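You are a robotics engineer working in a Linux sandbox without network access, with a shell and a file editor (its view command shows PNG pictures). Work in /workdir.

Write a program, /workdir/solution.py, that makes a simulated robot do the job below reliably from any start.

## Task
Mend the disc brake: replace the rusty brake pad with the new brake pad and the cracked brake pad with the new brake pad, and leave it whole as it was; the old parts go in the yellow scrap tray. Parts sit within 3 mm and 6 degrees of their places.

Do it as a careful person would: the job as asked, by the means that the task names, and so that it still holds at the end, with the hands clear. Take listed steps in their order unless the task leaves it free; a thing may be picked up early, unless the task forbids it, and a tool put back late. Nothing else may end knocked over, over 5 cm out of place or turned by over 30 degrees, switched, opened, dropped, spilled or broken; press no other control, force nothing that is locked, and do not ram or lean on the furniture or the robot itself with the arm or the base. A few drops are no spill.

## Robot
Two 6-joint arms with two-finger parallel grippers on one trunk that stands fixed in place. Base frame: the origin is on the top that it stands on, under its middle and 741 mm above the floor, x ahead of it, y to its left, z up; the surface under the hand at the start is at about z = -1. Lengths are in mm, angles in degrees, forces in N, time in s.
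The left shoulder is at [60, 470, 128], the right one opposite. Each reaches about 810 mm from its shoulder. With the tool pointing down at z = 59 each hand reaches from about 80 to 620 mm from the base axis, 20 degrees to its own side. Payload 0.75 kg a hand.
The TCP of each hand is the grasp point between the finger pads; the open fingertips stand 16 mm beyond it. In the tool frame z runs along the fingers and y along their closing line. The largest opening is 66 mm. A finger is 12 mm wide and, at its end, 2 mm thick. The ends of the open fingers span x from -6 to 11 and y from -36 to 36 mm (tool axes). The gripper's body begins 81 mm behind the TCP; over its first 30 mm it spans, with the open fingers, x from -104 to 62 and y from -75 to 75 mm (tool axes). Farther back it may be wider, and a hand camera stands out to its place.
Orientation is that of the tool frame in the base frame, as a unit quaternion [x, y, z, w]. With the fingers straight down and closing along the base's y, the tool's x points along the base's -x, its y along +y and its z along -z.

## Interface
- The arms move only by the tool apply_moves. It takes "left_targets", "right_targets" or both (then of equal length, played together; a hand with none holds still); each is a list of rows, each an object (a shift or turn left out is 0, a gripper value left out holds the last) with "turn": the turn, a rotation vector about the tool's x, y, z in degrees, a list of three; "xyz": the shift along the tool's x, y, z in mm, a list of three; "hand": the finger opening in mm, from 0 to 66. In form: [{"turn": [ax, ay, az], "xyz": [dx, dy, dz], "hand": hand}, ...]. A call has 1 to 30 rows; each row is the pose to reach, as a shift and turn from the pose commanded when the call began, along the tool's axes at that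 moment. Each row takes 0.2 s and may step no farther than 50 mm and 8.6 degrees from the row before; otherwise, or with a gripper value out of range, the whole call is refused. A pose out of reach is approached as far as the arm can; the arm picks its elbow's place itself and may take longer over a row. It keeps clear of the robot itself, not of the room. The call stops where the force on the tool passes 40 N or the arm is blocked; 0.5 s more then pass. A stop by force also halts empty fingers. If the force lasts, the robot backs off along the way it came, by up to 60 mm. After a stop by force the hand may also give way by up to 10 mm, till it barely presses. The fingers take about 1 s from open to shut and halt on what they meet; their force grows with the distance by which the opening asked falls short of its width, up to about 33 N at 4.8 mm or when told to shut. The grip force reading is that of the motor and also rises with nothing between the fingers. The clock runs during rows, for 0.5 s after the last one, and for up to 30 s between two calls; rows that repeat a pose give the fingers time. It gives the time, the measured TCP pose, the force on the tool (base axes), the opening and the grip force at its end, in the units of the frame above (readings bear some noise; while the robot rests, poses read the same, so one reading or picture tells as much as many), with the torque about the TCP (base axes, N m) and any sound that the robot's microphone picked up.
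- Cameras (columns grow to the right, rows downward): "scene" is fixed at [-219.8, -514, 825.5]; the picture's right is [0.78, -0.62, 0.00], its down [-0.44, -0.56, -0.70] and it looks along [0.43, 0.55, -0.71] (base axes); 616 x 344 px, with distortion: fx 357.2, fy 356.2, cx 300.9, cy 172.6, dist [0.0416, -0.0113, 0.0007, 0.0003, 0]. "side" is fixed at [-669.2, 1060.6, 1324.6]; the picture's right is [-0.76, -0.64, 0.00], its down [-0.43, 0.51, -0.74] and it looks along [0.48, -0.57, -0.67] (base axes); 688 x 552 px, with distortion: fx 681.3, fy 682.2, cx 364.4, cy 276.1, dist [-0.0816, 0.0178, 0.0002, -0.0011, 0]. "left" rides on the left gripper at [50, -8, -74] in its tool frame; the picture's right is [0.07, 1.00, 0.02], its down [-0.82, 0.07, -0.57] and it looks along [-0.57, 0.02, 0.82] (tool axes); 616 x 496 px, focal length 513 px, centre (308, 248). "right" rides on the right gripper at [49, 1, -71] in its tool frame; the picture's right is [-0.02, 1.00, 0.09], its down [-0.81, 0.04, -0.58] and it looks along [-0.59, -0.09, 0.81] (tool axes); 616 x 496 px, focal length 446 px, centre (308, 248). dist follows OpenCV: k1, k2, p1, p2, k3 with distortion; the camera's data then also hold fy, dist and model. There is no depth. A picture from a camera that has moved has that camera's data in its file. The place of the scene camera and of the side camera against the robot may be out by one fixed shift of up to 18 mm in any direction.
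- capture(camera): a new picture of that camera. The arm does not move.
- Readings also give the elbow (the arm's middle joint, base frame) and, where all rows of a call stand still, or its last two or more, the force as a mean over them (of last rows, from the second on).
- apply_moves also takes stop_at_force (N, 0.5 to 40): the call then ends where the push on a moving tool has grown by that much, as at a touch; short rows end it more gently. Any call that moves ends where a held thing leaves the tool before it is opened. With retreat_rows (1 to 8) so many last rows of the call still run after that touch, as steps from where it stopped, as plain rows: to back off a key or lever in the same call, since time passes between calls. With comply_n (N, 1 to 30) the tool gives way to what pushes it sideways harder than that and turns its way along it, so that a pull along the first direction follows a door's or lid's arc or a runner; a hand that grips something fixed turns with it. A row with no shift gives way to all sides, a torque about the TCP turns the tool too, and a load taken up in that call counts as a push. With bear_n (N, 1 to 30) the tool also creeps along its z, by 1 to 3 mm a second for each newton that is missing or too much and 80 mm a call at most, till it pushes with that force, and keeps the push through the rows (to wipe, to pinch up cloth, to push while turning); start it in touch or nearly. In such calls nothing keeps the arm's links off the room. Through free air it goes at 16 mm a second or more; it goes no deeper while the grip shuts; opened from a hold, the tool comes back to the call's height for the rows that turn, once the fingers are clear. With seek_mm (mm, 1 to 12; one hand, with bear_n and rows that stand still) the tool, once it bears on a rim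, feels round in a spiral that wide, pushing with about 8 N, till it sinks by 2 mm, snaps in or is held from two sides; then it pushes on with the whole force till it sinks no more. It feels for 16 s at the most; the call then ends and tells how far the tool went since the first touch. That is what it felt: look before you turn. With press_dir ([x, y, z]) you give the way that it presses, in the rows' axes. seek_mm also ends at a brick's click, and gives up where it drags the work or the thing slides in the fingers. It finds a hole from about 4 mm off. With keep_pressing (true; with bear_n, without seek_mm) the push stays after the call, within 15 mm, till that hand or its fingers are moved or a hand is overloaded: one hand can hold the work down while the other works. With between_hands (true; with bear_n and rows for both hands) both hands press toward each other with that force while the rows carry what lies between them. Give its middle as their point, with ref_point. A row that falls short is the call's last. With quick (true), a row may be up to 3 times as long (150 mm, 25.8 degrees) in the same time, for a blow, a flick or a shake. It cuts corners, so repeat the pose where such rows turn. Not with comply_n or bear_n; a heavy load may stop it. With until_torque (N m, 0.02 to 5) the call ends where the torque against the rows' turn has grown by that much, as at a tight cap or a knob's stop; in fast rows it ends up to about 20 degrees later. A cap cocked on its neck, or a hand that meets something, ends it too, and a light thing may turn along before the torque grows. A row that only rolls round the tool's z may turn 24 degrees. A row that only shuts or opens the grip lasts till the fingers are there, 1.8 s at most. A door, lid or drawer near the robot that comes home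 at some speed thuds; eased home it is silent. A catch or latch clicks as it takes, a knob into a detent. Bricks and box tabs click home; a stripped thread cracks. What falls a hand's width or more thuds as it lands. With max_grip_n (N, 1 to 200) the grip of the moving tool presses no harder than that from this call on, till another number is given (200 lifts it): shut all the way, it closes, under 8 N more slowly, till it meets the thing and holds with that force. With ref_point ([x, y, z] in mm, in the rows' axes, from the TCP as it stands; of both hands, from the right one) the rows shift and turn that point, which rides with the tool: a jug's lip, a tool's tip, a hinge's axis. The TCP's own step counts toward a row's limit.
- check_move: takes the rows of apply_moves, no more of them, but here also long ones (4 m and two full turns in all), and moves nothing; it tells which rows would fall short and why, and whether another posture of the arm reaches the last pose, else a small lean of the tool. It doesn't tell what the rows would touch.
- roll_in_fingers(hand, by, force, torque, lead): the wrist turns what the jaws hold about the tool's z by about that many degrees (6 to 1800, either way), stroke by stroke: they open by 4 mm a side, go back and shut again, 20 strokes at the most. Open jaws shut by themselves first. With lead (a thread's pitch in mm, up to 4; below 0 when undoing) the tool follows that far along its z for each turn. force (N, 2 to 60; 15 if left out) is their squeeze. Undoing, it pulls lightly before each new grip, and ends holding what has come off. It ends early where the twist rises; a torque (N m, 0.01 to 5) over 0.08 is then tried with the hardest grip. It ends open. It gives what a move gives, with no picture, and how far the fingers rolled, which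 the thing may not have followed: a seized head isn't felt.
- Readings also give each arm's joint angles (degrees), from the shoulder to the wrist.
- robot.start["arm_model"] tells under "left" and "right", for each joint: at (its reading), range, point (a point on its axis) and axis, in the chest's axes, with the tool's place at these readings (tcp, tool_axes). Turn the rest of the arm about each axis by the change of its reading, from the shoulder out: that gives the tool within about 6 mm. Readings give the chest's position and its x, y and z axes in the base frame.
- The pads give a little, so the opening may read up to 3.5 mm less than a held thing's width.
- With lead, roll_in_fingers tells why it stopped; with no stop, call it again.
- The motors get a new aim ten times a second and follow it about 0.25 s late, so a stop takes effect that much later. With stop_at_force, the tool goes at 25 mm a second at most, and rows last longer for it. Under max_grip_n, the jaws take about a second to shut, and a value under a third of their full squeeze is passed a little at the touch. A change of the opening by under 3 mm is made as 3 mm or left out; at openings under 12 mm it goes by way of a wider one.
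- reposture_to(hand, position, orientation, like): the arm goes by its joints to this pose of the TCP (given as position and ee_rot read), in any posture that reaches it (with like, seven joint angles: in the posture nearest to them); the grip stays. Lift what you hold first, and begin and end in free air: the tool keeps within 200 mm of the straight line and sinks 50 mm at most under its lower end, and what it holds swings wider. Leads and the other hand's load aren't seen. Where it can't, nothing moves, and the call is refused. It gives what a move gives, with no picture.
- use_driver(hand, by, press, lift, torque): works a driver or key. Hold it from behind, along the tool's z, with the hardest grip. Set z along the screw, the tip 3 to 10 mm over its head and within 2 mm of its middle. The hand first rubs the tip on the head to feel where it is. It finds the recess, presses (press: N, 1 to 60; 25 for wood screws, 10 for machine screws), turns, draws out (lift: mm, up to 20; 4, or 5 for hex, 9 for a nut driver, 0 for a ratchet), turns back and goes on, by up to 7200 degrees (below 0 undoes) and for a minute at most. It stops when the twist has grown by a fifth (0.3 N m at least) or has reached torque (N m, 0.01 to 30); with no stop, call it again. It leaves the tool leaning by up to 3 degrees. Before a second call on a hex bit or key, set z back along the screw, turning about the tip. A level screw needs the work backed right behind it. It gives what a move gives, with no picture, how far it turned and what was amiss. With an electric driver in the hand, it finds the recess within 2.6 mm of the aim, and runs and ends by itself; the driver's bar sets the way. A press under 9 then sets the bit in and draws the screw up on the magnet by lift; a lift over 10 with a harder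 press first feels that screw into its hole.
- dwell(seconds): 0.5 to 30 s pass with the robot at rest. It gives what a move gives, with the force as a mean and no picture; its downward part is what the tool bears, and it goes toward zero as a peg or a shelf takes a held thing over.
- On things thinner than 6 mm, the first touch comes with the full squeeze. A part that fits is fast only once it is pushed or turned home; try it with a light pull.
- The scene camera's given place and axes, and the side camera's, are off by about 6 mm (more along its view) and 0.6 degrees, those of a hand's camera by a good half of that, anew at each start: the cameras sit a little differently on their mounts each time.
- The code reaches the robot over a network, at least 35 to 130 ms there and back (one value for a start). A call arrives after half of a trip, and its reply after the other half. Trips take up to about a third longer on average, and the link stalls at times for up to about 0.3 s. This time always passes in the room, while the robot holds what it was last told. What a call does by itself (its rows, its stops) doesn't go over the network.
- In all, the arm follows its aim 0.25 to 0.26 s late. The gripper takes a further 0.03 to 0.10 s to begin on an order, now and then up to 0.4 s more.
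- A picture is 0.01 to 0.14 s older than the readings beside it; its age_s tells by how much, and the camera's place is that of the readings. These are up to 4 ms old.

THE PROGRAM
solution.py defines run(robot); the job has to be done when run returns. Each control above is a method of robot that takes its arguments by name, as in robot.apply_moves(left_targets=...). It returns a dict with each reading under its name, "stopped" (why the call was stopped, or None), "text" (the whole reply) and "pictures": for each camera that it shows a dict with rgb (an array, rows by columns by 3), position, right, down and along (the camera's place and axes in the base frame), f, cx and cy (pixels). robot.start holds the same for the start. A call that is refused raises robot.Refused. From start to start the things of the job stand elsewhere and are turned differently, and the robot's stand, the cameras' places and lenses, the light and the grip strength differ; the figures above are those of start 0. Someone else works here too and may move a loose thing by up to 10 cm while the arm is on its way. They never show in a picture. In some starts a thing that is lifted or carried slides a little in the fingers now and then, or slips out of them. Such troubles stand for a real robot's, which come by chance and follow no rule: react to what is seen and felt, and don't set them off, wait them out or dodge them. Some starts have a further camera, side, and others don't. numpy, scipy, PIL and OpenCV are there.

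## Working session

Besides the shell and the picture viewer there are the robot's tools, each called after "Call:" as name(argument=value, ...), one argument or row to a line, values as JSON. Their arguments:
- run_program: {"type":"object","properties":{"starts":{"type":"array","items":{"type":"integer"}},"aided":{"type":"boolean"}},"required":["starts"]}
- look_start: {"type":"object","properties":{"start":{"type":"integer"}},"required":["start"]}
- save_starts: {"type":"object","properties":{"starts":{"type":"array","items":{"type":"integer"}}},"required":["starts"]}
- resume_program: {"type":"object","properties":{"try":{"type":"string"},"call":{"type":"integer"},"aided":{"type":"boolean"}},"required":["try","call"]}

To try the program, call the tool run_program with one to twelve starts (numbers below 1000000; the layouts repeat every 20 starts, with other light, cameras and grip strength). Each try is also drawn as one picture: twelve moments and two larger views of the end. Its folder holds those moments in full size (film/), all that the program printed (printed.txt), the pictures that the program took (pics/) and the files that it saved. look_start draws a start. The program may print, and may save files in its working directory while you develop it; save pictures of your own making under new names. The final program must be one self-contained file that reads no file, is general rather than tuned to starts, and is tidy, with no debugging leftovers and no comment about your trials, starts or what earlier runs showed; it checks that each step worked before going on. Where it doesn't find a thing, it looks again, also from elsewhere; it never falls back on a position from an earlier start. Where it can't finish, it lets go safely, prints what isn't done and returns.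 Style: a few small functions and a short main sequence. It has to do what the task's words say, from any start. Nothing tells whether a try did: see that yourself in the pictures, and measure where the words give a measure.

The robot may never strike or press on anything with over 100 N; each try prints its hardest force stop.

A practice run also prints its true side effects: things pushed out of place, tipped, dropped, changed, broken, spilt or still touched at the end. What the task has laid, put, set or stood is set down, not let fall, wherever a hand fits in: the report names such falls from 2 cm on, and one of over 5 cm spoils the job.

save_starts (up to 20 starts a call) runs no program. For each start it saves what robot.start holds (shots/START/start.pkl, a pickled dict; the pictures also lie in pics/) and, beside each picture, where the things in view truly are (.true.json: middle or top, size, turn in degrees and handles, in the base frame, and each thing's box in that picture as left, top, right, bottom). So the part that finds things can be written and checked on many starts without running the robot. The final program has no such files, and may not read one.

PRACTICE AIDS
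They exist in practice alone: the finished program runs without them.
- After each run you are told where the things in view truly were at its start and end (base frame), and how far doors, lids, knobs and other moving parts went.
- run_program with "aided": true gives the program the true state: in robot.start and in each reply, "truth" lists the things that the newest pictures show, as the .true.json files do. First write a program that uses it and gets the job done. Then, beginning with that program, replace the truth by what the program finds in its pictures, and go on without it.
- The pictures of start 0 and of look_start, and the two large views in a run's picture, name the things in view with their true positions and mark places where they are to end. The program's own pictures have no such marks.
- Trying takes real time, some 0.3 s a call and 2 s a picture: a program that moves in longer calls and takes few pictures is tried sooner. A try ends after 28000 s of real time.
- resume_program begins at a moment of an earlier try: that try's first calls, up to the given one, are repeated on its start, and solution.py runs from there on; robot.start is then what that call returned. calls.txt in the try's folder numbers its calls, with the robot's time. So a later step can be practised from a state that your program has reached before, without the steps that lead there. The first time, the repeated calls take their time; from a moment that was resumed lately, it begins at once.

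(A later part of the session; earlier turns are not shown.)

```bash
cd /workdir; cat dev/p7_job.py dev/dbg.py
```

```text
# ---------------------------------------------------------------- the job

HARD = -12  # poses with less ease are not tried


class Job:
    def __init__(self, robot):
        self.robot, self.left, self.right = robot, Hand(robot, "left"), Hand(robot, "right")
        self.tray = self.spot = None
        self.build(at(), 1.0)

    def build(self, brake, s):
        """Sets up the whole brake at a pose and scale."""
        self.brake, self.scale, self.table, self.caliper = brake, s, brake[2, 3] - 136 * s, caliper_shape(s)
        self.cover, self.pin = Cover("pad cover", GREY, s), Pin("pad pin", BRASS, s)
        self.old = [Pad("rusty pad", RUST, s), Pad("cracked pad", GREY, s, 180)]
        self.new = [Pad("new rear pad", BLUE, s, 180), Pad("new front pad", BLUE, s)]
        for part in (self.cover, self.pin, *self.old):
            part.pose, part.seated = brake @ part.seat, True

    def assembly(self, but=None):
        """The caliper and what sits in it, as (shape, pose)."""
        parts = (self.cover, self.pin, *self.old, *self.new)
        return [(self.caliper, self.brake)] + [(p.shape, p.pose) for p in parts if p.seated and p is not but]

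    def spots(self, colour, height, width):
        """Where the fixed cameras show a colour."""
        views = [View(self.robot.capture(camera=name)["pictures"][name]) for name in ("scene", "side") if name in self.robot.start["pictures"]]
        return [points.mean(0) for view in views for points in blobs(view, colour, height, width)]

    def find_brake(self):
        for spot in [*self.spots(RED, 105, 100)[:2], *[np.array([260, y, 105]) for y in (-30, -130, 70)]]:
            view = self.right.look(spot, 290, 50)
            for points in blobs(view, RED, 115, 100)[:2]:
                guesses = [at(*points.mean(0)[:2], 132) @ rot(z=yaw) for yaw in range(-42, 43, 12)]
                fit = max((Fit([view], self.assembly(), guess, (12, 12, 12, 3, 3, 4)).search(4, 1) for guess in guesses), key=lambda f: f.score)
                if fit.share > 0.55 and fit.count > 400:
                    return fit.pose
        raise Trouble("the brake was not found")

    def survey(self):
        """Looks at the brake from several sides, and solves for its pose and size and for each arm's errors."""
        self.left.retire()
        rough, hands, sights = self.find_brake(), (self.right, self.left), []
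        rough = at(*middle(rough)) @ rot(z=bearing(rough[:, 0]))
        for k, hand in enumerate(hands):
            guess = rough
            for distance, dip, swing, roll in ((270, 40, 0, 0), (200, 35, 25, 0), (210, 60, 0, 75), (210, 60, 0, -75), (200, 25, -25, 0)):
                view = hand.look(middle(rough), distance, dip, hand.bearing(middle(rough)) + swing, roll)
                fit = Fit([view], self.assembly(), guess, (9, 9, 9, 3, 3, 3), hand.pose).search(14, 5)
                if fit.share > 0.55 and fit.count > 400:
                    sights.append((k, hand.q, inv(fit.pose) @ view.pose))
                    guess = fit.pose
            hand.retire()
        if np.bincount([k for k, *_ in sights], minlength=2).min() < 3:
            raise Trouble("the brake was not seen well enough")
        spread = np.r_[np.tile((1.2, 1.2, 1.2, 3, 3, 3, 0.7, 0.7, 0.7, 0.3, 0.3, 0.3), 2), 30, 30, 30, 10, 0.04]

        def misses(x):
            v = x * spread
            for hand, errors in zip(hands, v[:24].reshape(2, 12)):
                hand.offsets, hand.trim = errors[:6], unsix(errors[6:])
            brake = rough @ pose(v[24:27], (0, 0, v[27]))
            steps = [six(inv(brake @ at(*middle(C) * v[28]) @ C) @ hands[k].tool(q) @ hands[k].camera) for k, q, C in sights]
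            return np.r_[(np.array(steps) / (0.7, 0.7, 0.7, 0.15, 0.15, 0.15)).ravel(), x]

        x = least_squares(misses, np.zeros(29), loss="soft_l1", f_scale=2).x
        r = misses(x)
        v = x * spread
        print('survey', v, 'rms', np.sqrt((r[:-29].reshape(-1, 6) ** 2).mean(1))) #D
        self.build(rough @ pose(v[24:27], (0, 0, v[27])), 1 + v[28])
        print('brake', six(self.brake), 's %.4f' % self.scale, 'table', self.table) #D

    def anchor(self, hand, view, screens=()):
        """Corrects a hand's pose, and its view's, by the brake in that view."""
        fit = Fit([view], self.assembly(), at(), (1.5, 1.5, 1.5, 0.4, 0.4, 0.4), hand.pose, screens).refine(widths=(7, 5, 3, 2, 1.2, 0.8))
        if fit.share > 0.45 and fit.count > 150:
            hand.trim = hand.trim @ inv(hand.pose) @ inv(fit.pose) @ hand.pose
        tell('anchor', fit) #D
        return hand.mounted(view)

    def free_spot(self):
        """A place on the bench, near the right arm, with nothing round it."""
        centre = np.r_[self.right.shoulder[:2] + (350, 70), self.table]
        view = self.right.look(centre, 420, 75, height=self.table + 280)
        edges = norm(np.gradient(cv2.GaussianBlur(view.smooth, (0, 0), 1.5), axis=(0, 1)), axis=(0, 3)) > 2.5
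        edges[[0, -1]] = edges[:, [0, -1]] = True
        clutter = view.cast(np.argwhere(edges)[::7, ::-1], self.table)
        grid = centre + np.array([(x, y, 0) for x in range(-120, 46, 15) for y in range(-120, 151, 15)])
        return max(grid, key=lambda point: min(norm(clutter - point, axis=1).min(), 120) - 0.1 * norm(point - centre))

    def find_tray(self):
        """The pose of the tray's floor."""
        hand, likely = self.left, self.spots(YELLOW, 25, 165)[:2] if self.tray is None else [middle(self.tray)]
        for spot in [*likely, *[np.array([x, 250, 25]) for x in (250, 130, 350)]]:
            for _ in range(3):
                beyond = spot + 75 * unit((spot - hand.shoulder) * (1, 1, 0))  # shut fingers hide the far half of the view
                found = blobs(hand.look(beyond, 440, 72, height=self.table + 300), YELLOW, self.table + 32, 130)
                if not found:
                    break
                rim = np.vstack([points for points in found if norm(points.mean(0) - found[0].mean(0)) < 140])
                centre, size, yaw = cv2.minAreaRect(rim[:, :2].astype(np.float32))
                print('tray', np.array(centre), np.array(size), round(yaw)) #D
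                if norm(spot[:2] - centre) < 25 and min(size) > 110:
                    self.tray = at(*centre, self.table + 4) @ rot(z=(yaw + 45) % 90 - 45)
                    return self.tray
                spot = np.r_[centre, spot[2]]
        raise Trouble("the scrap tray was not found")

    def recognise(self, view, part, points, reach):
        """The pose of a loose part within reach of some points; None if it is not there."""
        weights = 0.3 + 0.7 * np.float32(cv2.dilate(coloured(view, part.colour), np.ones((15, 15), np.uint8))[::3, ::3] > 0)
        fits = []
        for rest in part.rests:
            height = apply(part.lying(UP * (self.table + 1), rest), part.patch)[2]
            for place in view.cast(view.project(points), height):
                screens, matches = [(self.caliper, self.brake @ at(z=-5))], []
                screens += [(POCKET, at(*place[:2], self.table))] if height > self.table + 38.5 else []
                for yaw in range(0, 360, 15):
                    guess = at(*place) @ rot(z=yaw) @ rest @ inv(at(*part.patch))
                    fit = Fit([view], [(part.shape, at())], guess, (reach / 2.5, reach / 2.5, 5, 4, 4, 6), screens=screens)
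                    matches += [(*match, fit) for match in fit.slide(np.zeros(6), 3, weights)]
                fits += [fit.refine(change) for _, change, fit in sorted(matches, key=lambda m: -m[0])[:4]]
        merits = [merit(fit, part) * (1 if part.pose is None else 1 - gap(fit.pose, part.pose)[1] / 2000) for fit in fits]
        if fits: fit = fits[np.argmax(merits)] if any(merits) else max(fits, key=lambda f: f.score); tell('recognise', fit, part.name, round(max(merits)), part.centre(fit.pose), fit.pose[2, :3]) #D
        return fits[np.argmax(merits)].pose if any(merits) else None

    def find(self, hand, part):
        """Looks for a loose part where it was last, and then round about."""
        last = (hand.shoulder + middle(self.brake)) / 2 + (70, 0, 0) if part.pose is None else part.centre()
        for k, step in enumerate([(0, 0), (0, 0), (-170, 0), (0, -170), (170, 0), (0, 170)]):
            spot = np.r_[np.clip(last[:2] + step, (130, -600), (480, 500)), self.table + 20]
            view = hand.look(spot, 410 if k else 300, 72 if k else 66, height=self.table + 230)
            patches = [points.mean(0) for points in blobs(view, part.colour, spot[2], part.size, self.assembly())]
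            likely = sorted((p for p in patches if norm(p - spot) < 220), key=lambda p: norm(p - spot))[:3] or [spot]
            for points, reach in ((np.array(likely), 40), (spot + np.mgrid[-110:111:110, -110:111:110, :1].reshape(3, -1).T, 75)):
                found = self.recognise(view, part, points, reach)
                if found is not None:
                    part.pose = found
                    return
        raise Trouble(f"the {part.name} was not found")

    def side_views(self, part):
        """Two views of a part's way into the brake, from the left hand's camera."""
        eye, yaw, mouth = self.left, bearing(self.brake[:, 0]), apply(self.brake, part.way * (55, 0, 10))
        headings = sorted((yaw - 100, yaw - 48), key=lambda heading: abs(heading - bearing(eye.pose[:, 2])))
        return [self.anchor(eye, eye.look(mouth, 230, 18, heading), self.right.screens()) for heading in headings]

    def sight(self, part):
        """Measures how a part sits in the right hand; returns by how much that differs from what was thought."""
        hand, views = self.right, self.side_views(part)
        guess, screens = hand.pose @ hand.held, [hand.screens()[0], *self.assembly()]
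        for spread, tries in (((3, 2, 3, 1.5, 4, 1.5), 12), ((6, 3, 6, 3, 20, 3), 40)):
            fit = Fit(views, [(part.shape, at())], guess, spread, hand.pose @ inv(PINCH), screens).search(tries, 6)
            if merit(fit, part):
                hand.held = inv(hand.pose) @ fit.pose
                print('  sight', six(inv(self.brake) @ fit.pose @ inv(part.seat)), '%.2f %.2f' % (fit.share, fit.fill)) #D
                return norm(apply(fit.pose, part.shape.corners) - apply(guess, part.shape.corners), axis=1).max()
        raise Trouble(f"the {part.name} is not seen in the hand")

    def inspect(self, part):
        """Looks whether a part is in the line of its seat; returns whether it is home."""
        part.seated = False
        views, spread = self.side_views(part), np.r_[1.5 + 3 * abs(part.way), 2, 2, 2]
        fits = [Fit(views, [(part.shape, at())], self.out(part, d), spread, screens=self.assembly()).search(2, 1) for d in np.arange(0, part.depth, 12)]
        fit = max(fits, key=lambda f: merit(f, part))
        tell('inspect', fit, part.name, six(inv(self.brake) @ fit.pose @ inv(part.seat))) #D
        if merit(fit, part):
            part.seated, part.pose = True, fit.pose
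        seat = self.out(part, 0)
        return part.seated and norm(part.centre() - part.centre(seat)) < 2 and gap(part.pose, seat)[1] < 5

    def out(self, part, distance):
        """The pose of a part that far out of its seat."""
        return self.brake @ at(*part.way * distance) @ part.seat

    def ease(self, hand, T):
        """How well a hand can take a pose: its joints' room up to 5 degrees, less for touching bench or brake."""
        body = apply(T, GRIPPER.points)
        room = min(hand.room(T, at(z=60) @ T), 5)
        return room - 2 * max(self.table + 4 - body[:, 2].min(), 0) - 3 * np.count_nonzero(self.caliper.holds(apply(inv(self.brake), body)))

    def rate_grips(self, hand, part, start, goals):
        """How well each grip of a part suits it both at a start and at the best of some goals."""
        firsts = [self.ease(hand, start @ grip) for grip, *_ in part.grips]
        return [first if first < HARD else min(first, max(self.ease(hand, goal @ grip) for goal in goals))
                for first, (grip, *_) in zip(firsts, part.grips)]

    def grasp(self, hand, part, goals):
        rates = self.rate_grips(hand, part, part.pose, goals)
        if max(rates) < HARD:
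            raise Trouble(f"the {part.name} is out of reach")
        part.gripped = np.argmax(rates - 0.8 * np.arange(len(rates)))
        grip, width, opening = part.grips[part.gripped]
        hand.travel(at(z=35) @ part.pose @ grip, within=2, hand=opening)
        if not part.seated:
            fit = Fit([hand.view()], [(part.shape, at())], part.pose, (3, 3, 2, 1, 1, 2)).search(4, 2)
            print('  close', merit(fit, part), fit.fill) #D
            if fit.share < 0.35:
                raise Trouble(f"the {part.name} has moved")
            part.pose = fit.pose
        goal = part.pose @ grip
        hand.go(at(z=7) @ goal, 0.9, 12, [middle(goal) + 30 * UP], loose=UP)
        hand.shove(-UP, 7, 2, 4, at(z=7) @ goal)
        hand.fingers(0)
        print('grasp', part.name, part.gripped, round(max(rates)), 'off', six(inv(goal) @ hand.pose), 'opening', hand.opening, round(width, 1)) #D
        if not -3.3 < hand.opening - width < 1.8:
            raise Trouble(f"the {part.name} was missed")
        hand.load, hand.width, hand.held = part, width, at(*middle(inv(hand.pose) @ goal) * (1, 0, 1)) @ inv(grip)

    def fetch(self, hand, part, goals):
        """Takes a part up, out of its seat or from where it lies, in a grip that suits one of its goals."""
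        if hand.load:
            return
        if part.seated:
            (self.left if hand is self.right else self.right).retire()
            self.anchor(hand, hand.look(apply(self.brake, (0, 0, 20)), 190, 45, height=self.table + 230))
            self.grasp(hand, part, goals)
            way = self.brake[:3, :3] @ part.way
            rest = part.depth - middle(part.pose - self.out(part, 0)) @ way
            if hand.shove(way, rest + 12, 30) < rest:
                raise Trouble(f"the {part.name} does not come out")
            part.seated = False
        else:
            self.find(hand, part)
            self.grasp(hand, part, goals)
        hand.go(at(z=30) @ hand.pose, 8, 10)

    def put(self, hand, goals, wider=20):
        """Sets the part in hand down, by touch, at the easiest of some poses."""
        goal = max((goal @ inv(hand.held) for goal in goals), key=lambda T: self.ease(hand, T) - 0.01 * abs(hand.joints(T)[3::2]).sum())
        hand.travel(at(z=70) @ goal, self.table + 200)
        hand.go(at(z=12) @ goal, 2)
        hand.shove(-UP, 22, 2)
        hand.let_go(wider)

    def park(self, hand, part):
        """Takes a part off the brake and sets it on the bench."""
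        if not hand.load:
            self.spot = self.free_spot()
        goals = [part.lying(self.spot, rot(z=yaw) @ part.rests[0]) for yaw in range(0, 360, 30)]
        if part.seated or hand.load:
            self.fetch(hand, part, goals)
            self.put(hand, goals)

    def scrap(self, hand, part):
        """Takes an old pad out and lays it in its half of the tray."""
        def goals(tray):
            side = 1 if part is self.old[0] else -1
            return [part.lying(apply(tray, (34 * side, -14 * k, 0)), rot(z=bearing(tray[:, 0]) + 90 * k) @ rot(y=slant) @ rot(z=face))
                    for k in (1, -1) for slant in (90, 45) for face in (0, 180)]

        self.fetch(hand, part, goals(self.find_tray() if self.tray is None else self.tray))
        self.put(hand, goals(self.find_tray()), 45)
        tray = self.find_tray()
        self.find(hand, part)
        if abs(apply(inv(tray), part.centre())).max() > 65:
            raise Trouble(f"the {part.name} is not in the tray")

    def insert(self, hand, part):
        """Lines the part in hand up with its seat and slides it in as far as it goes lightly."""
        way = self.brake[:3, :3] @ part.way
        nose = part.centre(at()) - part.way * np.ptp(part.shape.corners @ part.way) / 2
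        hand.travel(self.out(part, part.depth + 25) @ inv(hand.held), within=3)
        self.sight(part)
        for attempt in range(8):
            hand.go(self.out(part, part.depth + 6) @ inv(hand.held), 1, 10, point=apply(hand.held, nose), loose=way)
            if self.sight(part) > 3 + attempt:
                continue
            hand.go(self.out(part, part.depth + 4) @ inv(hand.held), 0.5, 10, point=apply(hand.held, nose), loose=way)
            line = self.out(part, part.depth) @ inv(hand.held)
            if hand.shove(-way, 10, 4, 4, line) > 6 and hand.shove(-way, part.depth + 4, 8, 5, line) > part.depth - part.tight:
                hand.let_go()
                return
            hand.shove(way, 5, 20, 5, line)
        raise Trouble(f"the {part.name} does not go in")

    def press(self, hand, part):
        """Pushes a part home with the fingertips."""
        way = self.brake[:3, :3] @ part.way
        rest = middle(part.pose - self.out(part, 0)) @ way + 8
        start, opening = max(((self.out(part, rest) @ touch, width) for touch, width in part.presses), key=lambda p: hand.room(p[0]))
        (self.left if hand is self.right else self.right).retire()
        hand.travel(at(z=30) @ start, self.table + 220, hand=opening)
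        hand.go(start, 1, 10, loose=way)
        hand.shove(-way, rest + 5, 26, start=start)
        hand.go(at(*way * 15) @ hand.pose, 8, 8)
        hand.retire()

    def install(self, hand, part):
        """Puts a part into its seat."""
        self.fetch(hand, part, [self.out(part, 0)])
        self.insert(hand, part)
        hand.retire()
        for pusher in (self.right, self.left, self.right):
            if part.presses:
                self.press(pusher, part)
            if self.inspect(part):
                return
            if not (part.seated and part.presses):
                break
        raise Trouble(f"the {part.name} is not home")

    def persist(self, step, hand, part):
        """Does a step, and begins it again from where things are if it goes wrong."""
        for attempt in range(6):
            try:
                if attempt:
                    self.take_stock(hand, part)
                return step(hand, part)
            except Trouble as trouble:
                print(f"Setback: {trouble}.")
                print('  at call', self.robot.n) #D
        raise Trouble(f"gave up on the {part.name}")

    def take_stock(self, hand, part):
        """After a setback, frees the hand unless it carries the part, and looks whether that is in its seat."""
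        if part.seated:
            part.grips.append(part.grips.pop(part.gripped))
        if part.seated or not hand.load:
            hand.let_go()
            self.right.retire()
            self.inspect(part)


def main(robot):
    job = Job(robot)
    job.survey()
    for part in (job.cover, job.pin):
        job.persist(job.park, job.right, part)
    for part in job.old:
        job.persist(job.scrap, job.left, part)
    for part in (*job.new, job.pin, job.cover):
        job.persist(job.install, job.right, part)
    job.left.retire()



import pickle, traceback
np.set_printoptions(precision=1, suppress=True, linewidth=250, legacy='1.25')
LOG, FITS = [], []
class Spy:
    def __init__(s, robot): s.r = robot; s.start = robot.start; s.Refused = robot.Refused; s.n = 0; s.last = robot.start
    def __getattr__(s, name):
        def call(**kw):
            r = getattr(s.r, name)(**kw); s.n += 1
            if 'time_s' in r: s.last = r
            e = {k: v for k, v in r.items() if k not in ('pictures', 'text')}
            extra = {k: v for k, v in e.items() if v and not k.startswith(('left', 'right', 'chest', 'time', 'truth', 'taken', 'stops so'))}
            if extra: print('  !! call', s.n, (e.get('stopped') or '')[:90], e.get('heard') or '', [k for k in extra if not k.startswith(('stopped', 'heard'))] or '')
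            if name == 'apply_moves' and 'short' in r['text']: print('  !! call', s.n, r['text'][:400].replace('\n', ' | '))
            LOG.append(dict(n=s.n, name=name, kw=kw, r=e, text=r.get('text')))
            return r
        return call
def tell(what, fit, *more):
    print(SPY.n, what, fit.change * fit.spread, 'share %.2f' % fit.share, fit.count, 'fill %.2f' % fit.fill if hasattr(fit, 'fill') else '', *more)
    for v in fit.views:
        P, _ = v.outline(fit.parts, fit.pose, fit.screens)
        FITS.append(dict(n=getattr(v, 'n', 0), at=SPY.n, what=what, px=v.project(apply(fit.pose, P)).astype(np.float32), share=fit.share, X=fit.pose, cam=v.pose))
_search, _view = Fit.search, Hand.view
def _s(*a, **k):
    fit = _search(*a, **k); name = traceback.extract_stack(limit=2)[0].name
    if name not in ('recognise', '<genexpr>', '<listcomp>', 'inspect', '__init__'): tell(name, fit)
    return fit
Fit.search = _s
def _v(self):
    v = _view(self); v.n = SPY.n; return v
Hand.view = _v
def run(robot):
    global SPY
    SPY = Spy(robot); t = time.process_time()
    try: main(SPY)
    except Exception: print(traceback.format_exc())
    print('END calls', SPY.n, 'time', SPY.last['time_s'], 'cpu', round(time.process_time() - t))
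    pickle.dump((LOG, FITS), open('log.pkl', 'wb'))
    print(' ' * 3000)
```

```bash
cd /workdir; cat dev/util.py dev/fits.py dev/ed.py dev/log.sh dev/caps.py dev/calls.py; echo ------; cat dev/t9.py; ls; ls tries 2>/dev/null | tail -30
```

```text
import numpy as np,cv2,pickle
np.set_printoptions(precision=2,suppress=True,linewidth=170)
def tile(ims,out='pics/a.png',cols=3,k=1.0,gamma=.7,labels=None):
    ims=[cv2.resize((255*(i/255.)**gamma).astype(np.uint8),None,fx=k,fy=k,interpolation=cv2.INTER_AREA if k<1 else cv2.INTER_CUBIC) for i in ims]
    h=max(i.shape[0] for i in ims);w=max(i.shape[1] for i in ims)
    W=np.zeros((h*-(-len(ims)//cols),w*cols,3),np.uint8)
    for n,i in enumerate(ims):
        cv2.putText(i,str(labels[n] if labels else n),(3,13),0,.45,(255,255,0),1)
        W[n//cols*h:n//cols*h+i.shape[0],n%cols*w:n%cols*w+i.shape[1]]=i
    cv2.imwrite(out,W[...,::-1])
import glob,os
def load(n=3):
    g={}
    for f in sorted(glob.glob('/workdir/dev/p[0-9]_*.py'))[:n]: exec(compile(open(f).read(),f,'exec'),g)
    return g
def draw(view,items,k=1,crop=None,gamma=1):
    im=(255*(view.rgb/255.)**gamma).astype(np.uint8)
    im=cv2.resize(im,None,fx=k,fy=k,interpolation=cv2.INTER_CUBIC)
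    for n,(parts,X,scr) in enumerate(items):
        P,_=view.outline(parts,X,scr)
        for u,v in (view.project(P@X[:3,:3].T+X[:3,3])+.5)*k-.5:
            cv2.circle(im,(int(round(u)),int(round(v))),0 if k<1.9 else 1,[(0,255,0),(0,255,255),(255,255,0),(255,0,255)][n%4],-1)
    if crop: im=im[int(crop[1]*k):int(crop[3]*k),int(crop[0]*k):int(crop[2]*k)]
    return im
def mk(p,R):
    T=np.eye(4);T[:3,:3]=R;T[:3,3]=p;return T
def picfile(f):
    import json
    d=json.load(open(f[:-4]+'.json'));d['rgb']=cv2.imread(f)[...,::-1];return d
def bundle(g,items,keys,widths=(5,4,3,2,1.5,1,1,.8),prior=2.0):
    """items: (fit, builder). adjusts g['D'][keys] and the fits."""
    D=g['D'];ap=g['apply'];cache={}
    for width in widths:
        H=np.eye(len(keys))/prior**2;b=np.zeros(len(keys));back=[];cache={}
        for f,build in items:
            if build not in cache:
                base=build();ds=[]
                for k in keys:
                    D[k]+=.01;ds.append([(ap(T,s.corners)-ap(T0,s0.corners))/.01 for (s,T),(s0,T0) in zip(build(),base)]);D[k]-=.01
                cache[build]=base,ds
            f.parts,ds=cache[build];v=f.views[0];X=f.pose
            P,W=v.outline(f.parts,X,f.screens);ids=v.ids
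            if len(P)<10: back.append(None);continue
            n=v.normals(X,P,W);px,sl=f.slopes(v,f.change,P);A=np.einsum('nc,nck->nk',n,sl)
            C=np.zeros((len(P),len(keys)))
            for kk in range(len(keys)):
                dP=np.zeros_like(P)
                for m,(s,T) in enumerate(f.parts):
                    sel=ids[:,0]==m;ijt=s.ijt[ids[sel,1]];d=ds[kk][m]
                    dP[sel]=d[ijt[:,0].astype(int)]*(1-ijt[:,2:])+d[ijt[:,1].astype(int)]*ijt[:,2:]
                C[:,kk]=((v.project(ap(X,P+.01*dP))-px)*n).sum(1)/.01
            where,clear=v.crossings(px,n,int(3*width+2));pull=clear*np.exp(-.5*(where/width)**2)
            w=pull.max(1)/(1+width**2);r=(pull*where).sum(1)/(pull.sum(1)+1e-9)
            AA=A.T@(A*w[:,None])+np.eye(6);AC=A.T@(C*w[:,None]);Ar=A.T@(w*r)-f.change
            H+=C.T@(C*w[:,None])-AC.T@np.linalg.solve(AA,AC);b+=C.T@(w*r)-AC.T@np.linalg.solve(AA,Ar);back.append((AA,AC,Ar))
            f.share=(pull.max(1)>.2).mean()
        d=np.linalg.solve(H,b)
        for k,x in zip(keys,d):D[k]+=x
        for (f,_),bk in zip(items,back):
            if bk: f.change=f.change+np.linalg.solve(bk[0],bk[2]-bk[1]@d)
    print(', '.join(f'{k}={D[k]:.2f}(±{s:.2f})' for k,s in zip(keys,np.sqrt(np.diag(np.linalg.inv(H))))))
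def setD(D,keys):
    import re
    t=open('/workdir/dev/p2_shapes.py').read();a=t.index('D = dict(');b=t.index('\n\n',a);blk=t[a:b]
    for k in keys: blk=re.sub(r'(?<![a-z0-9])'+k+r'=[-0-9.]+',f'{k}={D[k]:.2f}',blk)
    open('/workdir/dev/p2_shapes.py','w').write(t[:a]+blk+t[b:])
def rundir(a):
    r,_,s=a.partition('.');return glob.glob(f'/workdir/runs/{int(r):03d}_start{s or "*"}')[0]
def picfiles(d,L):
    return dict(zip([e['n'] for e in L if e['name']=='capture'],sorted((f for f in glob.glob(d+'/pics/*.png') if '/000_' not in f),key=lambda f:int(f.split('/')[-1].split('_')[0]))))
import sys;sys.path.insert(0,'dev')
from util import *
# fits.py run cols scale [what or picture numbers...]   (scale>1.4: crops round the fit)
d=rundir(sys.argv[1]);k=float(sys.argv[3]);sel=sys.argv[4:]
L,F=pickle.load(open(d+'/log.pkl','rb'));ims=[];lab=[]
files=dict(zip([e['n'] for e in L if e['name']=='capture'],sorted((f for f in glob.glob(d+'/pics/*.png') if '/000_' not in f),key=lambda f:int(f.split('/')[-1].split('_')[0]))))
for f in F:
    if not f['n'] or (sel and f['what'] not in sel and str(f['n']) not in sel):continue
    im=cv2.imread(files[f['n']])[...,::-1]
    im=cv2.resize(im,None,fx=k,fy=k,interpolation=cv2.INTER_AREA if k<1 else cv2.INTER_CUBIC).copy()
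    px=(f['px']+.5)*k-.5
    for u,v in px: cv2.circle(im,(int(round(u)),int(round(v))),0,(0,255,0),-1)
    if k>1.4 and len(px):
        c=np.clip(px.mean(0),200,np.array(im.shape[1::-1])-200).astype(int);im=im[c[1]-200:c[1]+200,c[0]-200:c[0]+200]
    ims.append(im);lab.append(f"{f['n']} {f['what']} {f['share']:.2f}")
tile(ims,cols=int(sys.argv[2]),labels=lab)
import glob
def sub(n,*pairs):
    f=glob.glob(f'/workdir/dev/p{n}_*.py')[0] if isinstance(n,int) else '/workdir/dev/'+n
    t=open(f).read()
    for a,b in zip(pairs[::2],pairs[1::2]):
        if '…' in a:
            x,y=a.split('…');assert t.count(x)==1,(t.count(x),x);i=t.index(x);j=t.index(y,i+len(x)) if y else len(t);t=t[:i]+b+t[j:]
        else:
            assert a in t,a;t=t.replace(a,b)
    open(f,'w').write(t)
# log.sh run[.start] [grep pattern] [from pattern]
cd /workdir; r=${1%%.*}; s=${1#*.}; [ "$s" = "$1" ] && s='*'
for d in runs/$(printf %03d $r)_start$s; do echo $d; sed -n "/${3:-.}/,\$p" $d/printed.txt | grep -v -e '^ *[~^]*$' -e '^ *File' -e Traceback -e 'try: main' | grep -E -e "${2:-.}" | sed 's/  */ /g; s/\[ /[/g; s/\. / /g; s/ \]/]/g' | awk '/^ shove/{printf "%s/%s ", $3,$4; s=1; next} {if(s)print ""; s=0; print substr($0,1,220)}'; done
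import sys;sys.path.insert(0,'dev')
from util import *
# caps.py run cols scale from to
d=rundir(sys.argv[1]);L,F=pickle.load(open(d+'/log.pkl','rb'));P=picfiles(d,L)
ns=[n for n in P if int(sys.argv[4])<=n<=int(sys.argv[5])]
tile([picfile(P[n])['rgb'] for n in ns],cols=int(sys.argv[2]),k=float(sys.argv[3]),labels=ns)
import sys;sys.path.insert(0,'dev')
from util import *
d=rundir(sys.argv[1]);L,F=pickle.load(open(d+'/log.pkl','rb'))
for e in L:
    if int(sys.argv[2])<=e['n']<=int(sys.argv[3]):
        if e['name']!='apply_moves': print(e['n'],e['name'],e['kw']);continue
        k=list(e['kw'])[0];s=k.split('_')[0];r=e['r']
        print(e['n'],s,len(e['kw'][k]),r[s+'_position'],'F',r[s+'_force'],r[s+'_grip_width'],[round(x) for i,x in enumerate(r[s+'_joint angles']) if i!=2],' '.join(l for l in e['text'].split('\n') if not l.startswith(('left','right','chest','time','stops so')))[:300])
------
import sys,time;sys.path.insert(0,'dev')
from util import *
globals().update(load(7))
def hsv_of(view):
    rgb = cv2.GaussianBlur(view.rgb.astype(np.float32), (0, 0), 1.0) + 1
    top=rgb[:200];grey = top[top.min(2) > 0.7 * top.max(2)]
    hsv = cv2.cvtColor(rgb / np.median(grey, axis=0), cv2.COLOR_RGB2HSV);hsv[..., 0] = (hsv[..., 0] + 60) % 360 - 60
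    return hsv
fmt=lambda a:'H%d..%d S%.2f..%.2f V%.2f..%.2f'%tuple(np.percentile(a,(10,90),axis=0).T.ravel())
for r in '11.1 11.18 12.19 12.7 14.2 14.3 15.4'.split():
    d=rundir(r);L,F=pickle.load(open(d+'/log.pkl','rb'));P=picfiles(d,L);acc={}
    for f in [f for f in F if f['what']=='survey' and f['share']>.55][::2]:
        v=View(picfile(P[f['n']]));v.pose=f['cam'];J=Job.__new__(Job);J.build(f['X'],1.);h=hsv_of(v)
        px=np.mgrid[150:466:4,0:400:4].reshape(2,-1).T;pts=v.cast(px,-100);eye=middle(v.pose)
        E=[s.entries(apply(inv(T),eye),apply(inv(T),pts)) for s,T in J.assembly()];m=np.array([e.min(0) for e in E])
        for k,n in enumerate(['cal','cover','pin','rusty','cracked']):
            if k==0: continue
            sel=(m.argmin(0)==k)&(m.min(0)<1)&(E[k].argmin(0)==0);acc.setdefault(n,[]).append(h[px[sel,1],px[sel,0]])
    print(r,' | '.join(n+' '+fmt(np.vstack(a)) for n,a in acc.items()))
    for n in P:
        v=View(picfile(P[n]));h=hsv_of(v);m=(h[...,0]>20)&(h[...,0]<80)&(h[...,1]>.4)
        if m.sum()>20000 and 'left' in P[n]: print('   tray',fmt(h[m]));break
__pycache__
dev
old
pics
runs
shots
solution.py
start0
```

```bash
cd /workdir; bash dev/log.sh 017.7 | grep -v shove | cut -c1-210 | head -150
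```

```text
runs/015_start7
7 survey [-4.5 12.7 0.2 3.9 1.6 -2] share 0.77 1260
9 survey [1.9 9.4 4.6 -1.5 0.4 -0.6] share 0.82 1020
11 survey [-2.7 -2.2 -1.7 0.4 0.1 0.3] share 0.83 1244
14 survey [2.7 -14.1 -9.4 2.6 0.4 1.7] share 0.85 1228
16 survey [-0.9 5.4 -1.4 -0.6 -0.1 -0.4] share 0.78 1195
19 survey [-4 -26.2 -19.3 1.3 -3.2 -2] share 0.77 1222
21 survey [9.6 0.9 3.9 2 0.3 0.4] share 0.74 1086
23 survey [-4.1 -1.8 3.1 -0.7 0.1 0.7] share 0.84 1308
26 survey [-6.5 -3.9 -9.7 -0.3 -2.7 -2.7] share 0.85 1094
28 survey [1.4 4.2 -6.5 -0.9 -0.2 -0.3] share 0.77 1096
survey [-0.2 -0.4 -0.1 4.2 -1 -0.2 -0.1 -0.3 -0.2 -0.2 0 -0 0.5 0.2 0.4 1.9 3.5 1.4 0.1 0.2 -0.1 0.2 -0.2 0 -21.6 12.1 10.2 0.3 -0] rms [0.4 0.4 0.5 0.4 0.7 2.9 0.9 0.3 0.3 1.4]
brake [215 -19.8 135.8 0 0 -1.4] s 0.9880 table 1.4591341036700953
34 anchor [0.1 0 0 -0.1 0.1 0] share 0.82 1007
grips pad cover [8, -20, 8, -999, -999, 8, -999, -999, -999, -999, -117, -117, -999, -999]
0.0/1.8 0.8/5.2 2.0/10.6 
grasp pad cover off [3.9 -0.6 2.8 -0.1 1 -0.1] opening 46.0 46.6 [67.5 8.7 94.1 6 56.6 -25.4]
0.0/0.0 
 !! call 45 pop 
3.1/8.6 0.9/11.8 1.9/16.3 2.2/21.3 2.2/28.4 1.0/33.1 1.2/38.1 1.1/43.0 1.2/50.1 0.0/52.6 1.5/58.3 1.1/63.7 2.3/69.2 0.0/5.3 0.0/10.5 0.0/12.0 2.0/12.0 2.0/12.1 
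75 anchor [0.3 0.2 -0 0.1 -0 0.1] share 0.78 1088
grips pad pin [8, 8, 8]
0.0/2.6 0.1/6.9 
grasp pad pin off [-2.1 -0.3 0.2 0.2 -0.7 -0.7] opening 14.7 16.0 [73.6 4.1 105 5.8 44.1 68.8]
0.0/0.1 1.6/-0.1 3.3/-0.0 5.0/-0.0 6.6/-0.2 8.4/-0.0 10.0/-0.0 11.6/-0.1 13.3/-0.0 15.0/0.0 16.6/-0.0 18.3/5.7 18.1/7.0 19.3/13.8 18.7/16.3 19.6/21.6 19.6/32.0 17.8/33.6 
 !! call 105 pop 
19.0/98.4 0.0/7.2 0.0/12.2 0.0/12.6 2.0/12.6 2.0/12.5 
tray [196 274.7] [143.1 182.5] 7
125 anchor [-0 0.3 -0.2 -0 -0.1 -0.2] share 0.80 915
grips rusty pad [-15, 8, -22, 8, -29, 8, 8, -13, -13, 8]
0.0/7.3 
grasp rusty pad off [2.5 0.8 0.2 -0.1 1 -0.1] opening 3.6 4.4 [-71.4 13.7 82.3 -10.9 57.6 21.5]
0.0/4.1 0.5/8.4 0.9/13.3 1.0/17.5 1.4/23.8 
 !! call 141 stopped in row 1 (left hand): the held thing left the tool; the commanded pose is now the 
 !! slack 141 [0.5 -1.6 -1.6 -1.3 1.1 0]
0.7/24.1 3.3/41.0 0.0/53.2 
 job.persist(job.scrap, job.left, part)
 return step(hand, part)
 self.fetch(hand, part, goals(self.find_tray() if self.tray is None else self.tray))
 hand.check_grip()
 raise Trouble(f"the {self.load.name} is not in the fingers")
<run_path>.Trouble: the rusty pad is not in the fingers
END calls 144 time 192.1 cpu 12
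```

```bash
cd /workdir; sed -i 's/printf %03d \$r/printf %03d $((10#$r))/' dev/log.sh; bash dev/log.sh 17.7 | grep -v anchor | sed -n '/grasp new front/,$p' | cut -c1-190 | head -90
```

```text
grasp new front pad 0 5 off [0.6 0.3 2.8 -0.4 0.4 -0.3] opening 3.6 4.4
305 sight [1.2 0.1 5.3 -0.1 -1.6 -0.5] share 0.67 1047 
 sight [0.8 3.1 56.7 1.1 -0.2 0] 0.67 0.91
313 sight [-0.1 -0.1 -0.2 0 -0.7 -0.1] share 0.67 1018 
 sight [0.1 0.9 46 0.6 -0.1 -0.1] 0.67 0.90
0.0/-1.0 0.5/2.8 0.6/8.0 1.2/12.2 0.0/19.0 0.0/25.5 0.0/30.4 0.1/36.4 0.0/38.8 1.6/38.8 4.7/38.8 7.7/38.8 8.0/38.8 8.0/38.8 
341 inspect [-0.4 0.7 0 -0.1 0.1 0.5] share 0.84 413 fill 0.86 new front pad [-0.4 0.8 0 -0.1 0.1 0.5]
343 recognise [-4.9 -2.4 13.2 6.5 -2.8 -2.1] share 0.54 348 fill 0.76 pad pin 24 [369.4 -505.5 21.3] [-0 -0.4 0.9]
349 grasp [-1.1 -1.4 0.9 1 -0.4 1] share 0.43 343 
 close 0.0 0.7606204829895999
0.0/5.2 2.0/7.7 
grasp pad pin 0 5 off [-1 3.6 1 -0.8 0.1 0] opening 0.0 16.0
Setback: the pad pin was missed.
 at call 357
365 inspect [-3.1 -1.6 -2.6 -3.4 -4.3 1.3] share 0.24 539 fill 0.00 pad pin [-2.4 -1.9 -1.6 -3.3 -4.4 1.3]
367 recognise [-0.7 5.3 3.8 -1.3 -4.2 7.8] share 0.65 348 fill 0.88 pad pin 61 [372.2 -501.3 11.9] [0 -0.5 0.9]
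370 grasp [0.5 -0.8 -0.5 0.1 -0.9 0.3] share 0.51 344 
 close 32.567699004209956 0.9388412017167381
0.0/4.5 2.0/8.0 
grasp pad pin 0 5 off [1.7 4 0.9 -0.8 0.4 0.5] opening 14.7 16.0
383 sight [0.3 0 -1.9 1.2 5.5 0.6] share 0.62 450 
 sight [-97.5 -0.8 -0.8 -1.8 4 2.1] 0.62 0.56
392 sight [-0.5 -2.2 0.3 1.1 -1 1] share 0.66 503 
 sight [-75.8 -3.2 -0.7 -1 -0.7 -1.6] 0.66 0.73
400 sight [0 0.3 -0.3 -0.8 -0.2 -0.4] share 0.60 528 
 sight [-78.1 -0.4 0.9 0.3 -0.5 0.4] 0.60 0.65
0.0/-2.1 0.3/0.3 0.9/0.4 2.2/0.3 3.6/0.4 4.0/0.4 4.0/0.4 0.0/1.4 1.5/9.7 
422 sight [0.6 -1.5 -0.1 0.2 -0.1 -0.2] share 0.64 531 
 sight [-78.8 -1.4 -0.6 -0.2 -0.2 0.1] 0.64 0.67
0.0/-0.5 0.2/-0.1 1.4/-0.2 2.8/-0.2 4.0/-0.2 4.0/-0.2 0.0/2.6 1.7/10.0 
446 sight [2.1 -3.8 -0.9 -0.8 -0.7 1.6] share 0.61 518 
 sight [-80.7 -4.7 -1 1 0.3 -1.8] 0.61 0.74
454 sight [0.4 -0.1 0 -0.2 0.6 -0.8] share 0.61 496 
 sight [-79.1 1 -0 -0 0 1] 0.61 0.60
0.0/-1.4 0.5/2.4 0.6/7.7 0.7/10.7 0.0/14.1 0.9/14.1 2.5/24.6 0.7/28.9 1.0/31.9 1.6/36.3 1.8/40.9 1.9/46.9 1.6/51.0 1.9/56.9 1.6/61.6 1.7/66.3 1.8/70.8 1.9/75.3 3.3/77.1 0.0/5.4 0.7/11.0 
503 inspect [1.2 -1.5 -7.2 -0.5 2.9 1.6] share 0.29 466 fill 0.63 pad pin [0.7 -1.2 -7.9 -0.5 2.9 1.6]
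Setback: the pad pin is not home.
 at call 503
511 inspect [6.2 2.8 -8.5 -1.3 7.9 -0.4] share 0.33 451 fill 0.59 pad pin [4.7 2.6 -10.1 -1.5 7.9 -0.4]
513 recognise [55.4 27.7 5.3 -4.7 -1.7 1] share 0.46 352 fill 0.04 pad pin 0 [175.5 161.9 13.1] [-0.1 -0.4 0.9]
513 recognise [22.4 50.1 6 -2.2 -6 8.7] share 0.60 354 fill 0.00 pad pin 0 [193.1 162.9 13.7] [-0.2 -0.5 0.9]
515 recognise [1.3 27.2 1.8 -0.7 -0.3 6.1] share 0.39 54 fill 0.00 pad pin 0 [191.2 50.4 9.7] [-0.1 -0.5 0.9]
515 recognise [-25.4 -4.4 0.5 1.5 6.1 9.1] share 0.69 192 fill 0.00 pad pin 0 [309.2 23.1 8.5] [-0 -0.4 0.9]
517 recognise [16.9 6.5 -0.1 1.9 2.9 -7.7] share 0.29 346 fill 0.00 pad pin 0 [147.9 35.5 8] [-0 -0.5 0.9]
517 recognise [-29.5 0.4 -4 -7.8 3.4 -5.2] share 0.45 348 fill 0.00 pad pin 0 [-53.7 -11.9 4.1] [0 -0.4 0.9]
519 recognise [-20.2 25.1 -2.6 7.4 0.4 3.2] share 0.39 347 fill 0.00 pad pin 0 [232.6 -158.6 5.3] [-0.1 -0.4 0.9]
519 recognise [21.3 -27.7 -2.4 -1.4 -0 0.9] share 0.42 355 fill 0.00 pad pin 0 [232.6 -283.1 5.5] [-0.1 -0.5 0.9]
521 recognise [-11.9 16.2 0.6 0.2 0.4 -1.6] share 0.02 351 fill 0.00 pad pin 0 [330.5 14.7 8.6] [-0 -0.5 0.9]
521 recognise [44.4 78.2 0.1 -0.7 -3.5 1.1] share 0.49 390 fill 0.00 pad pin 0 [540.3 137.5 8.1] [-0 -0.4 0.9]
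523 recognise [-23 23.2 0 1.7 -0.5 -0.1] share 0.29 354 fill 0.15 pad pin 0 [229.9 183.5 8] [-0 -0.5 0.9]
523 recognise [61.1 17.7 4.9 2.2 2.6 -8.6] share 0.61 336 fill 0.19 pad pin 0 [262 332 12.9] [-0 -0.5 0.9]
Setback: the pad pin was not found.
 at call 523
 !! beyond range [77.2 35.4 11.4 -4.5 126.1 -0.1]
531 inspect [-2.9 1.2 -5.4 -0.2 2.2 1.4] share 0.29 602 fill 0.42 pad pin [-3.3 1.4 -5.9 -0.2 2.2 1.4]
533 recognise [-16 40.1 1.7 -6.4 -2.5 -5.3] share 0.34 322 fill 0.22 pad pin 0 [135.4 213.8 9.4] [-0.2 -0.5 0.8]
533 recognise [22.7 49.2 4.7 -1.2 -6.3 6] share 0.54 354 fill 0.00 pad pin 0 [193.4 162.1 12.4] [-0.2 -0.5 0.9]
535 recognise [0.4 27.3 1.8 -0.6 -0.3 5.9] share 0.41 54 fill 0.00 pad pin 0 [190.3 50.5 9.7] [-0.1 -0.5 0.9]
535 recognise [44.5 86.9 0.9 -0 -4.1 -2.7] share 0.45 354 fill 0.09 pad pin 0 [182.3 198.1 9] [0 -0.5 0.9]
537 recognise [13.6 -11.1 -1.8 -0.9 3.9 2.7] share 0.32 364 fill 0.00 pad pin 0 [144.3 -65.3 6.2] [-0 -0.6 0.8]
537 recognise [-28.9 0.7 -6.2 -7 2.6 -5.1] share 0.48 348 fill 0.00 pad pin 0 [-53.2 -11.6 1.8] [-0 -0.4 0.9]
539 recognise [23.1 15.5 -1.2 -3.7 -0.4 5.5] share 0.39 345 fill 0.00 pad pin 0 [194.1 -157.7 6.7] [-0.1 -0.4 0.9]
539 recognise [-108.6 -7.5 -0.1 1.6 -5.8 -0.2] share 0.46 356 fill 0.00 pad pin 0 [215.9 -262.8 7.9] [-0 -0.6 0.8]
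541 recognise [-0.7 5.4 0.2 0.2 0.3 -1.5] share 0.00 351 fill 0.00 pad pin 0 [411.3 -36.6 8.2] [-0.1 -0.5 0.9]
541 recognise [44.3 78 -0.1 -0.8 -3.7 1.1] share 0.51 390 fill 0.02 pad pin 0 [540.4 137.3 7.9] [-0 -0.4 0.9]
543 recognise [-13.5 31 1.5 1.2 2 6.7] share 0.34 346 fill 0.10 pad pin 0 [237.9 202.4 9.4] [-0.1 -0.5 0.9]
543 recognise [-71.6 42.8 -0.1 5 -1.9 3.3] share 0.50 356 fill 0.08 pad pin 0 [181.4 203.2 7.9] [-0 -0.4 0.9]
Setback: the pad pin was not found.
 at call 543
 !! beyond range [77.5 31.3 20.9 -4.4 121.1 0.6]
551 inspect [6 2.5 -8.5 -1.5 7.9 -0.4] share 0.33 452 fill 0.58 pad pin [4.6 2.2 -10.2 -1.7 7.8 -0.4]
553 recognise [-1.8 -9.2 0.4 7.7 0.4 -12.7] share 0.44 230 fill 0.35 pad pin 0 [202 132.4 8.4] [-0 -0.4 0.9]
553 recognise [14.2 52.6 0.1 -6.1 -2.8 8] share 0.53 356 fill 0.00 pad pin 0 [184.9 165.2 7.9] [-0.1 -0.4 0.9]
555 recognise [-4 19.5 1.3 1.1 0.4 -3.8] share 0.35 55 fill 0.00 pad pin 0 [186.3 42.9 9.3] [-0 -0.5 0.9]
555 recognise [47.1 68.6 2.6 -3.3 -4.2 5.7] share 0.44 356 fill 0.05 pad pin 0 [186.3 169.4 10.7] [0 -0.6 0.8]
557 recognise [16 17.6 -0.1 0.9 5.5 -6.2] share 0.33 344 fill 0.00 pad pin 0 [147.1 46.7 7.8] [-0 -0.4 0.9]
557 recognise [12.3 73.4 0 4.6 -2.4 -4.6] share 0.52 356 fill 0.17 pad pin 0 [184.6 173.9 8.1] [-0 -0.4 0.9]
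559 recognise [-27.8 21.8 0.6 -5.9 -2.1 2.9] share 0.41 354 fill 0.00 pad pin 0 [225.1 -161.9 8.6] [-0 -0.6 0.8]
559 recognise [20.5 -28 -0.7 -1.2 -0.7 0.1] share 0.40 356 fill 0.00 pad pin 0 [231.8 -283.3 7.2] [-0.1 -0.5 0.9]
561 recognise [22.7 -1.1 0.7 0.2 0.7 0.7] share 0.06 351 fill 0.00 pad pin 0 [426.2 -49.7 8.6] [-0.1 -0.5 0.9]
561 recognise [19.5 93.6 -1.3 -2.4 -0.4 -9.9] share 0.58 344 fill 0.00 pad pin 0 [505.2 121.4 6.5] [-0.1 -0.5 0.9]
563 recognise [-11.2 31 0.3 5.1 1 1.9] share 0.35 314 fill 0.10 pad pin 0 [240.1 202.1 8.3] [-0 -0.4 0.9]
563 recognise [26.6 59.2 3 -2.1 5.7 3.9] share 0.50 349 fill 0.11 pad pin 0 [164.2 344.1 10.7] [-0.2 -0.5 0.9]
Setback: the pad pin was not found.
 at call 563
 !! beyond range [76.8 35.7 11.4 -4.5 125.7 -0]
571 inspect [-2.9 1.4 -5.3 -0.2 2.4 1.2] share 0.30 598 fill 0.40 pad pin [-3.3 1.5 -5.9 -0.2 2.4 1.2]
573 recognise [-0.7 -25.6 6.1 -2.4 -0.3 0.7] share 0.60 198 fill 0.49 pad pin 17 [205.2 105 14.1] [-0 -0.5 0.8]
Setback: the pad pin is out of reach.
 at call 573
```

```bash
cd /workdir; python3 dev/fits.py 17.7 4 2.0 343 349 398 400 420 422 452 454
```

```text
(no output)
```

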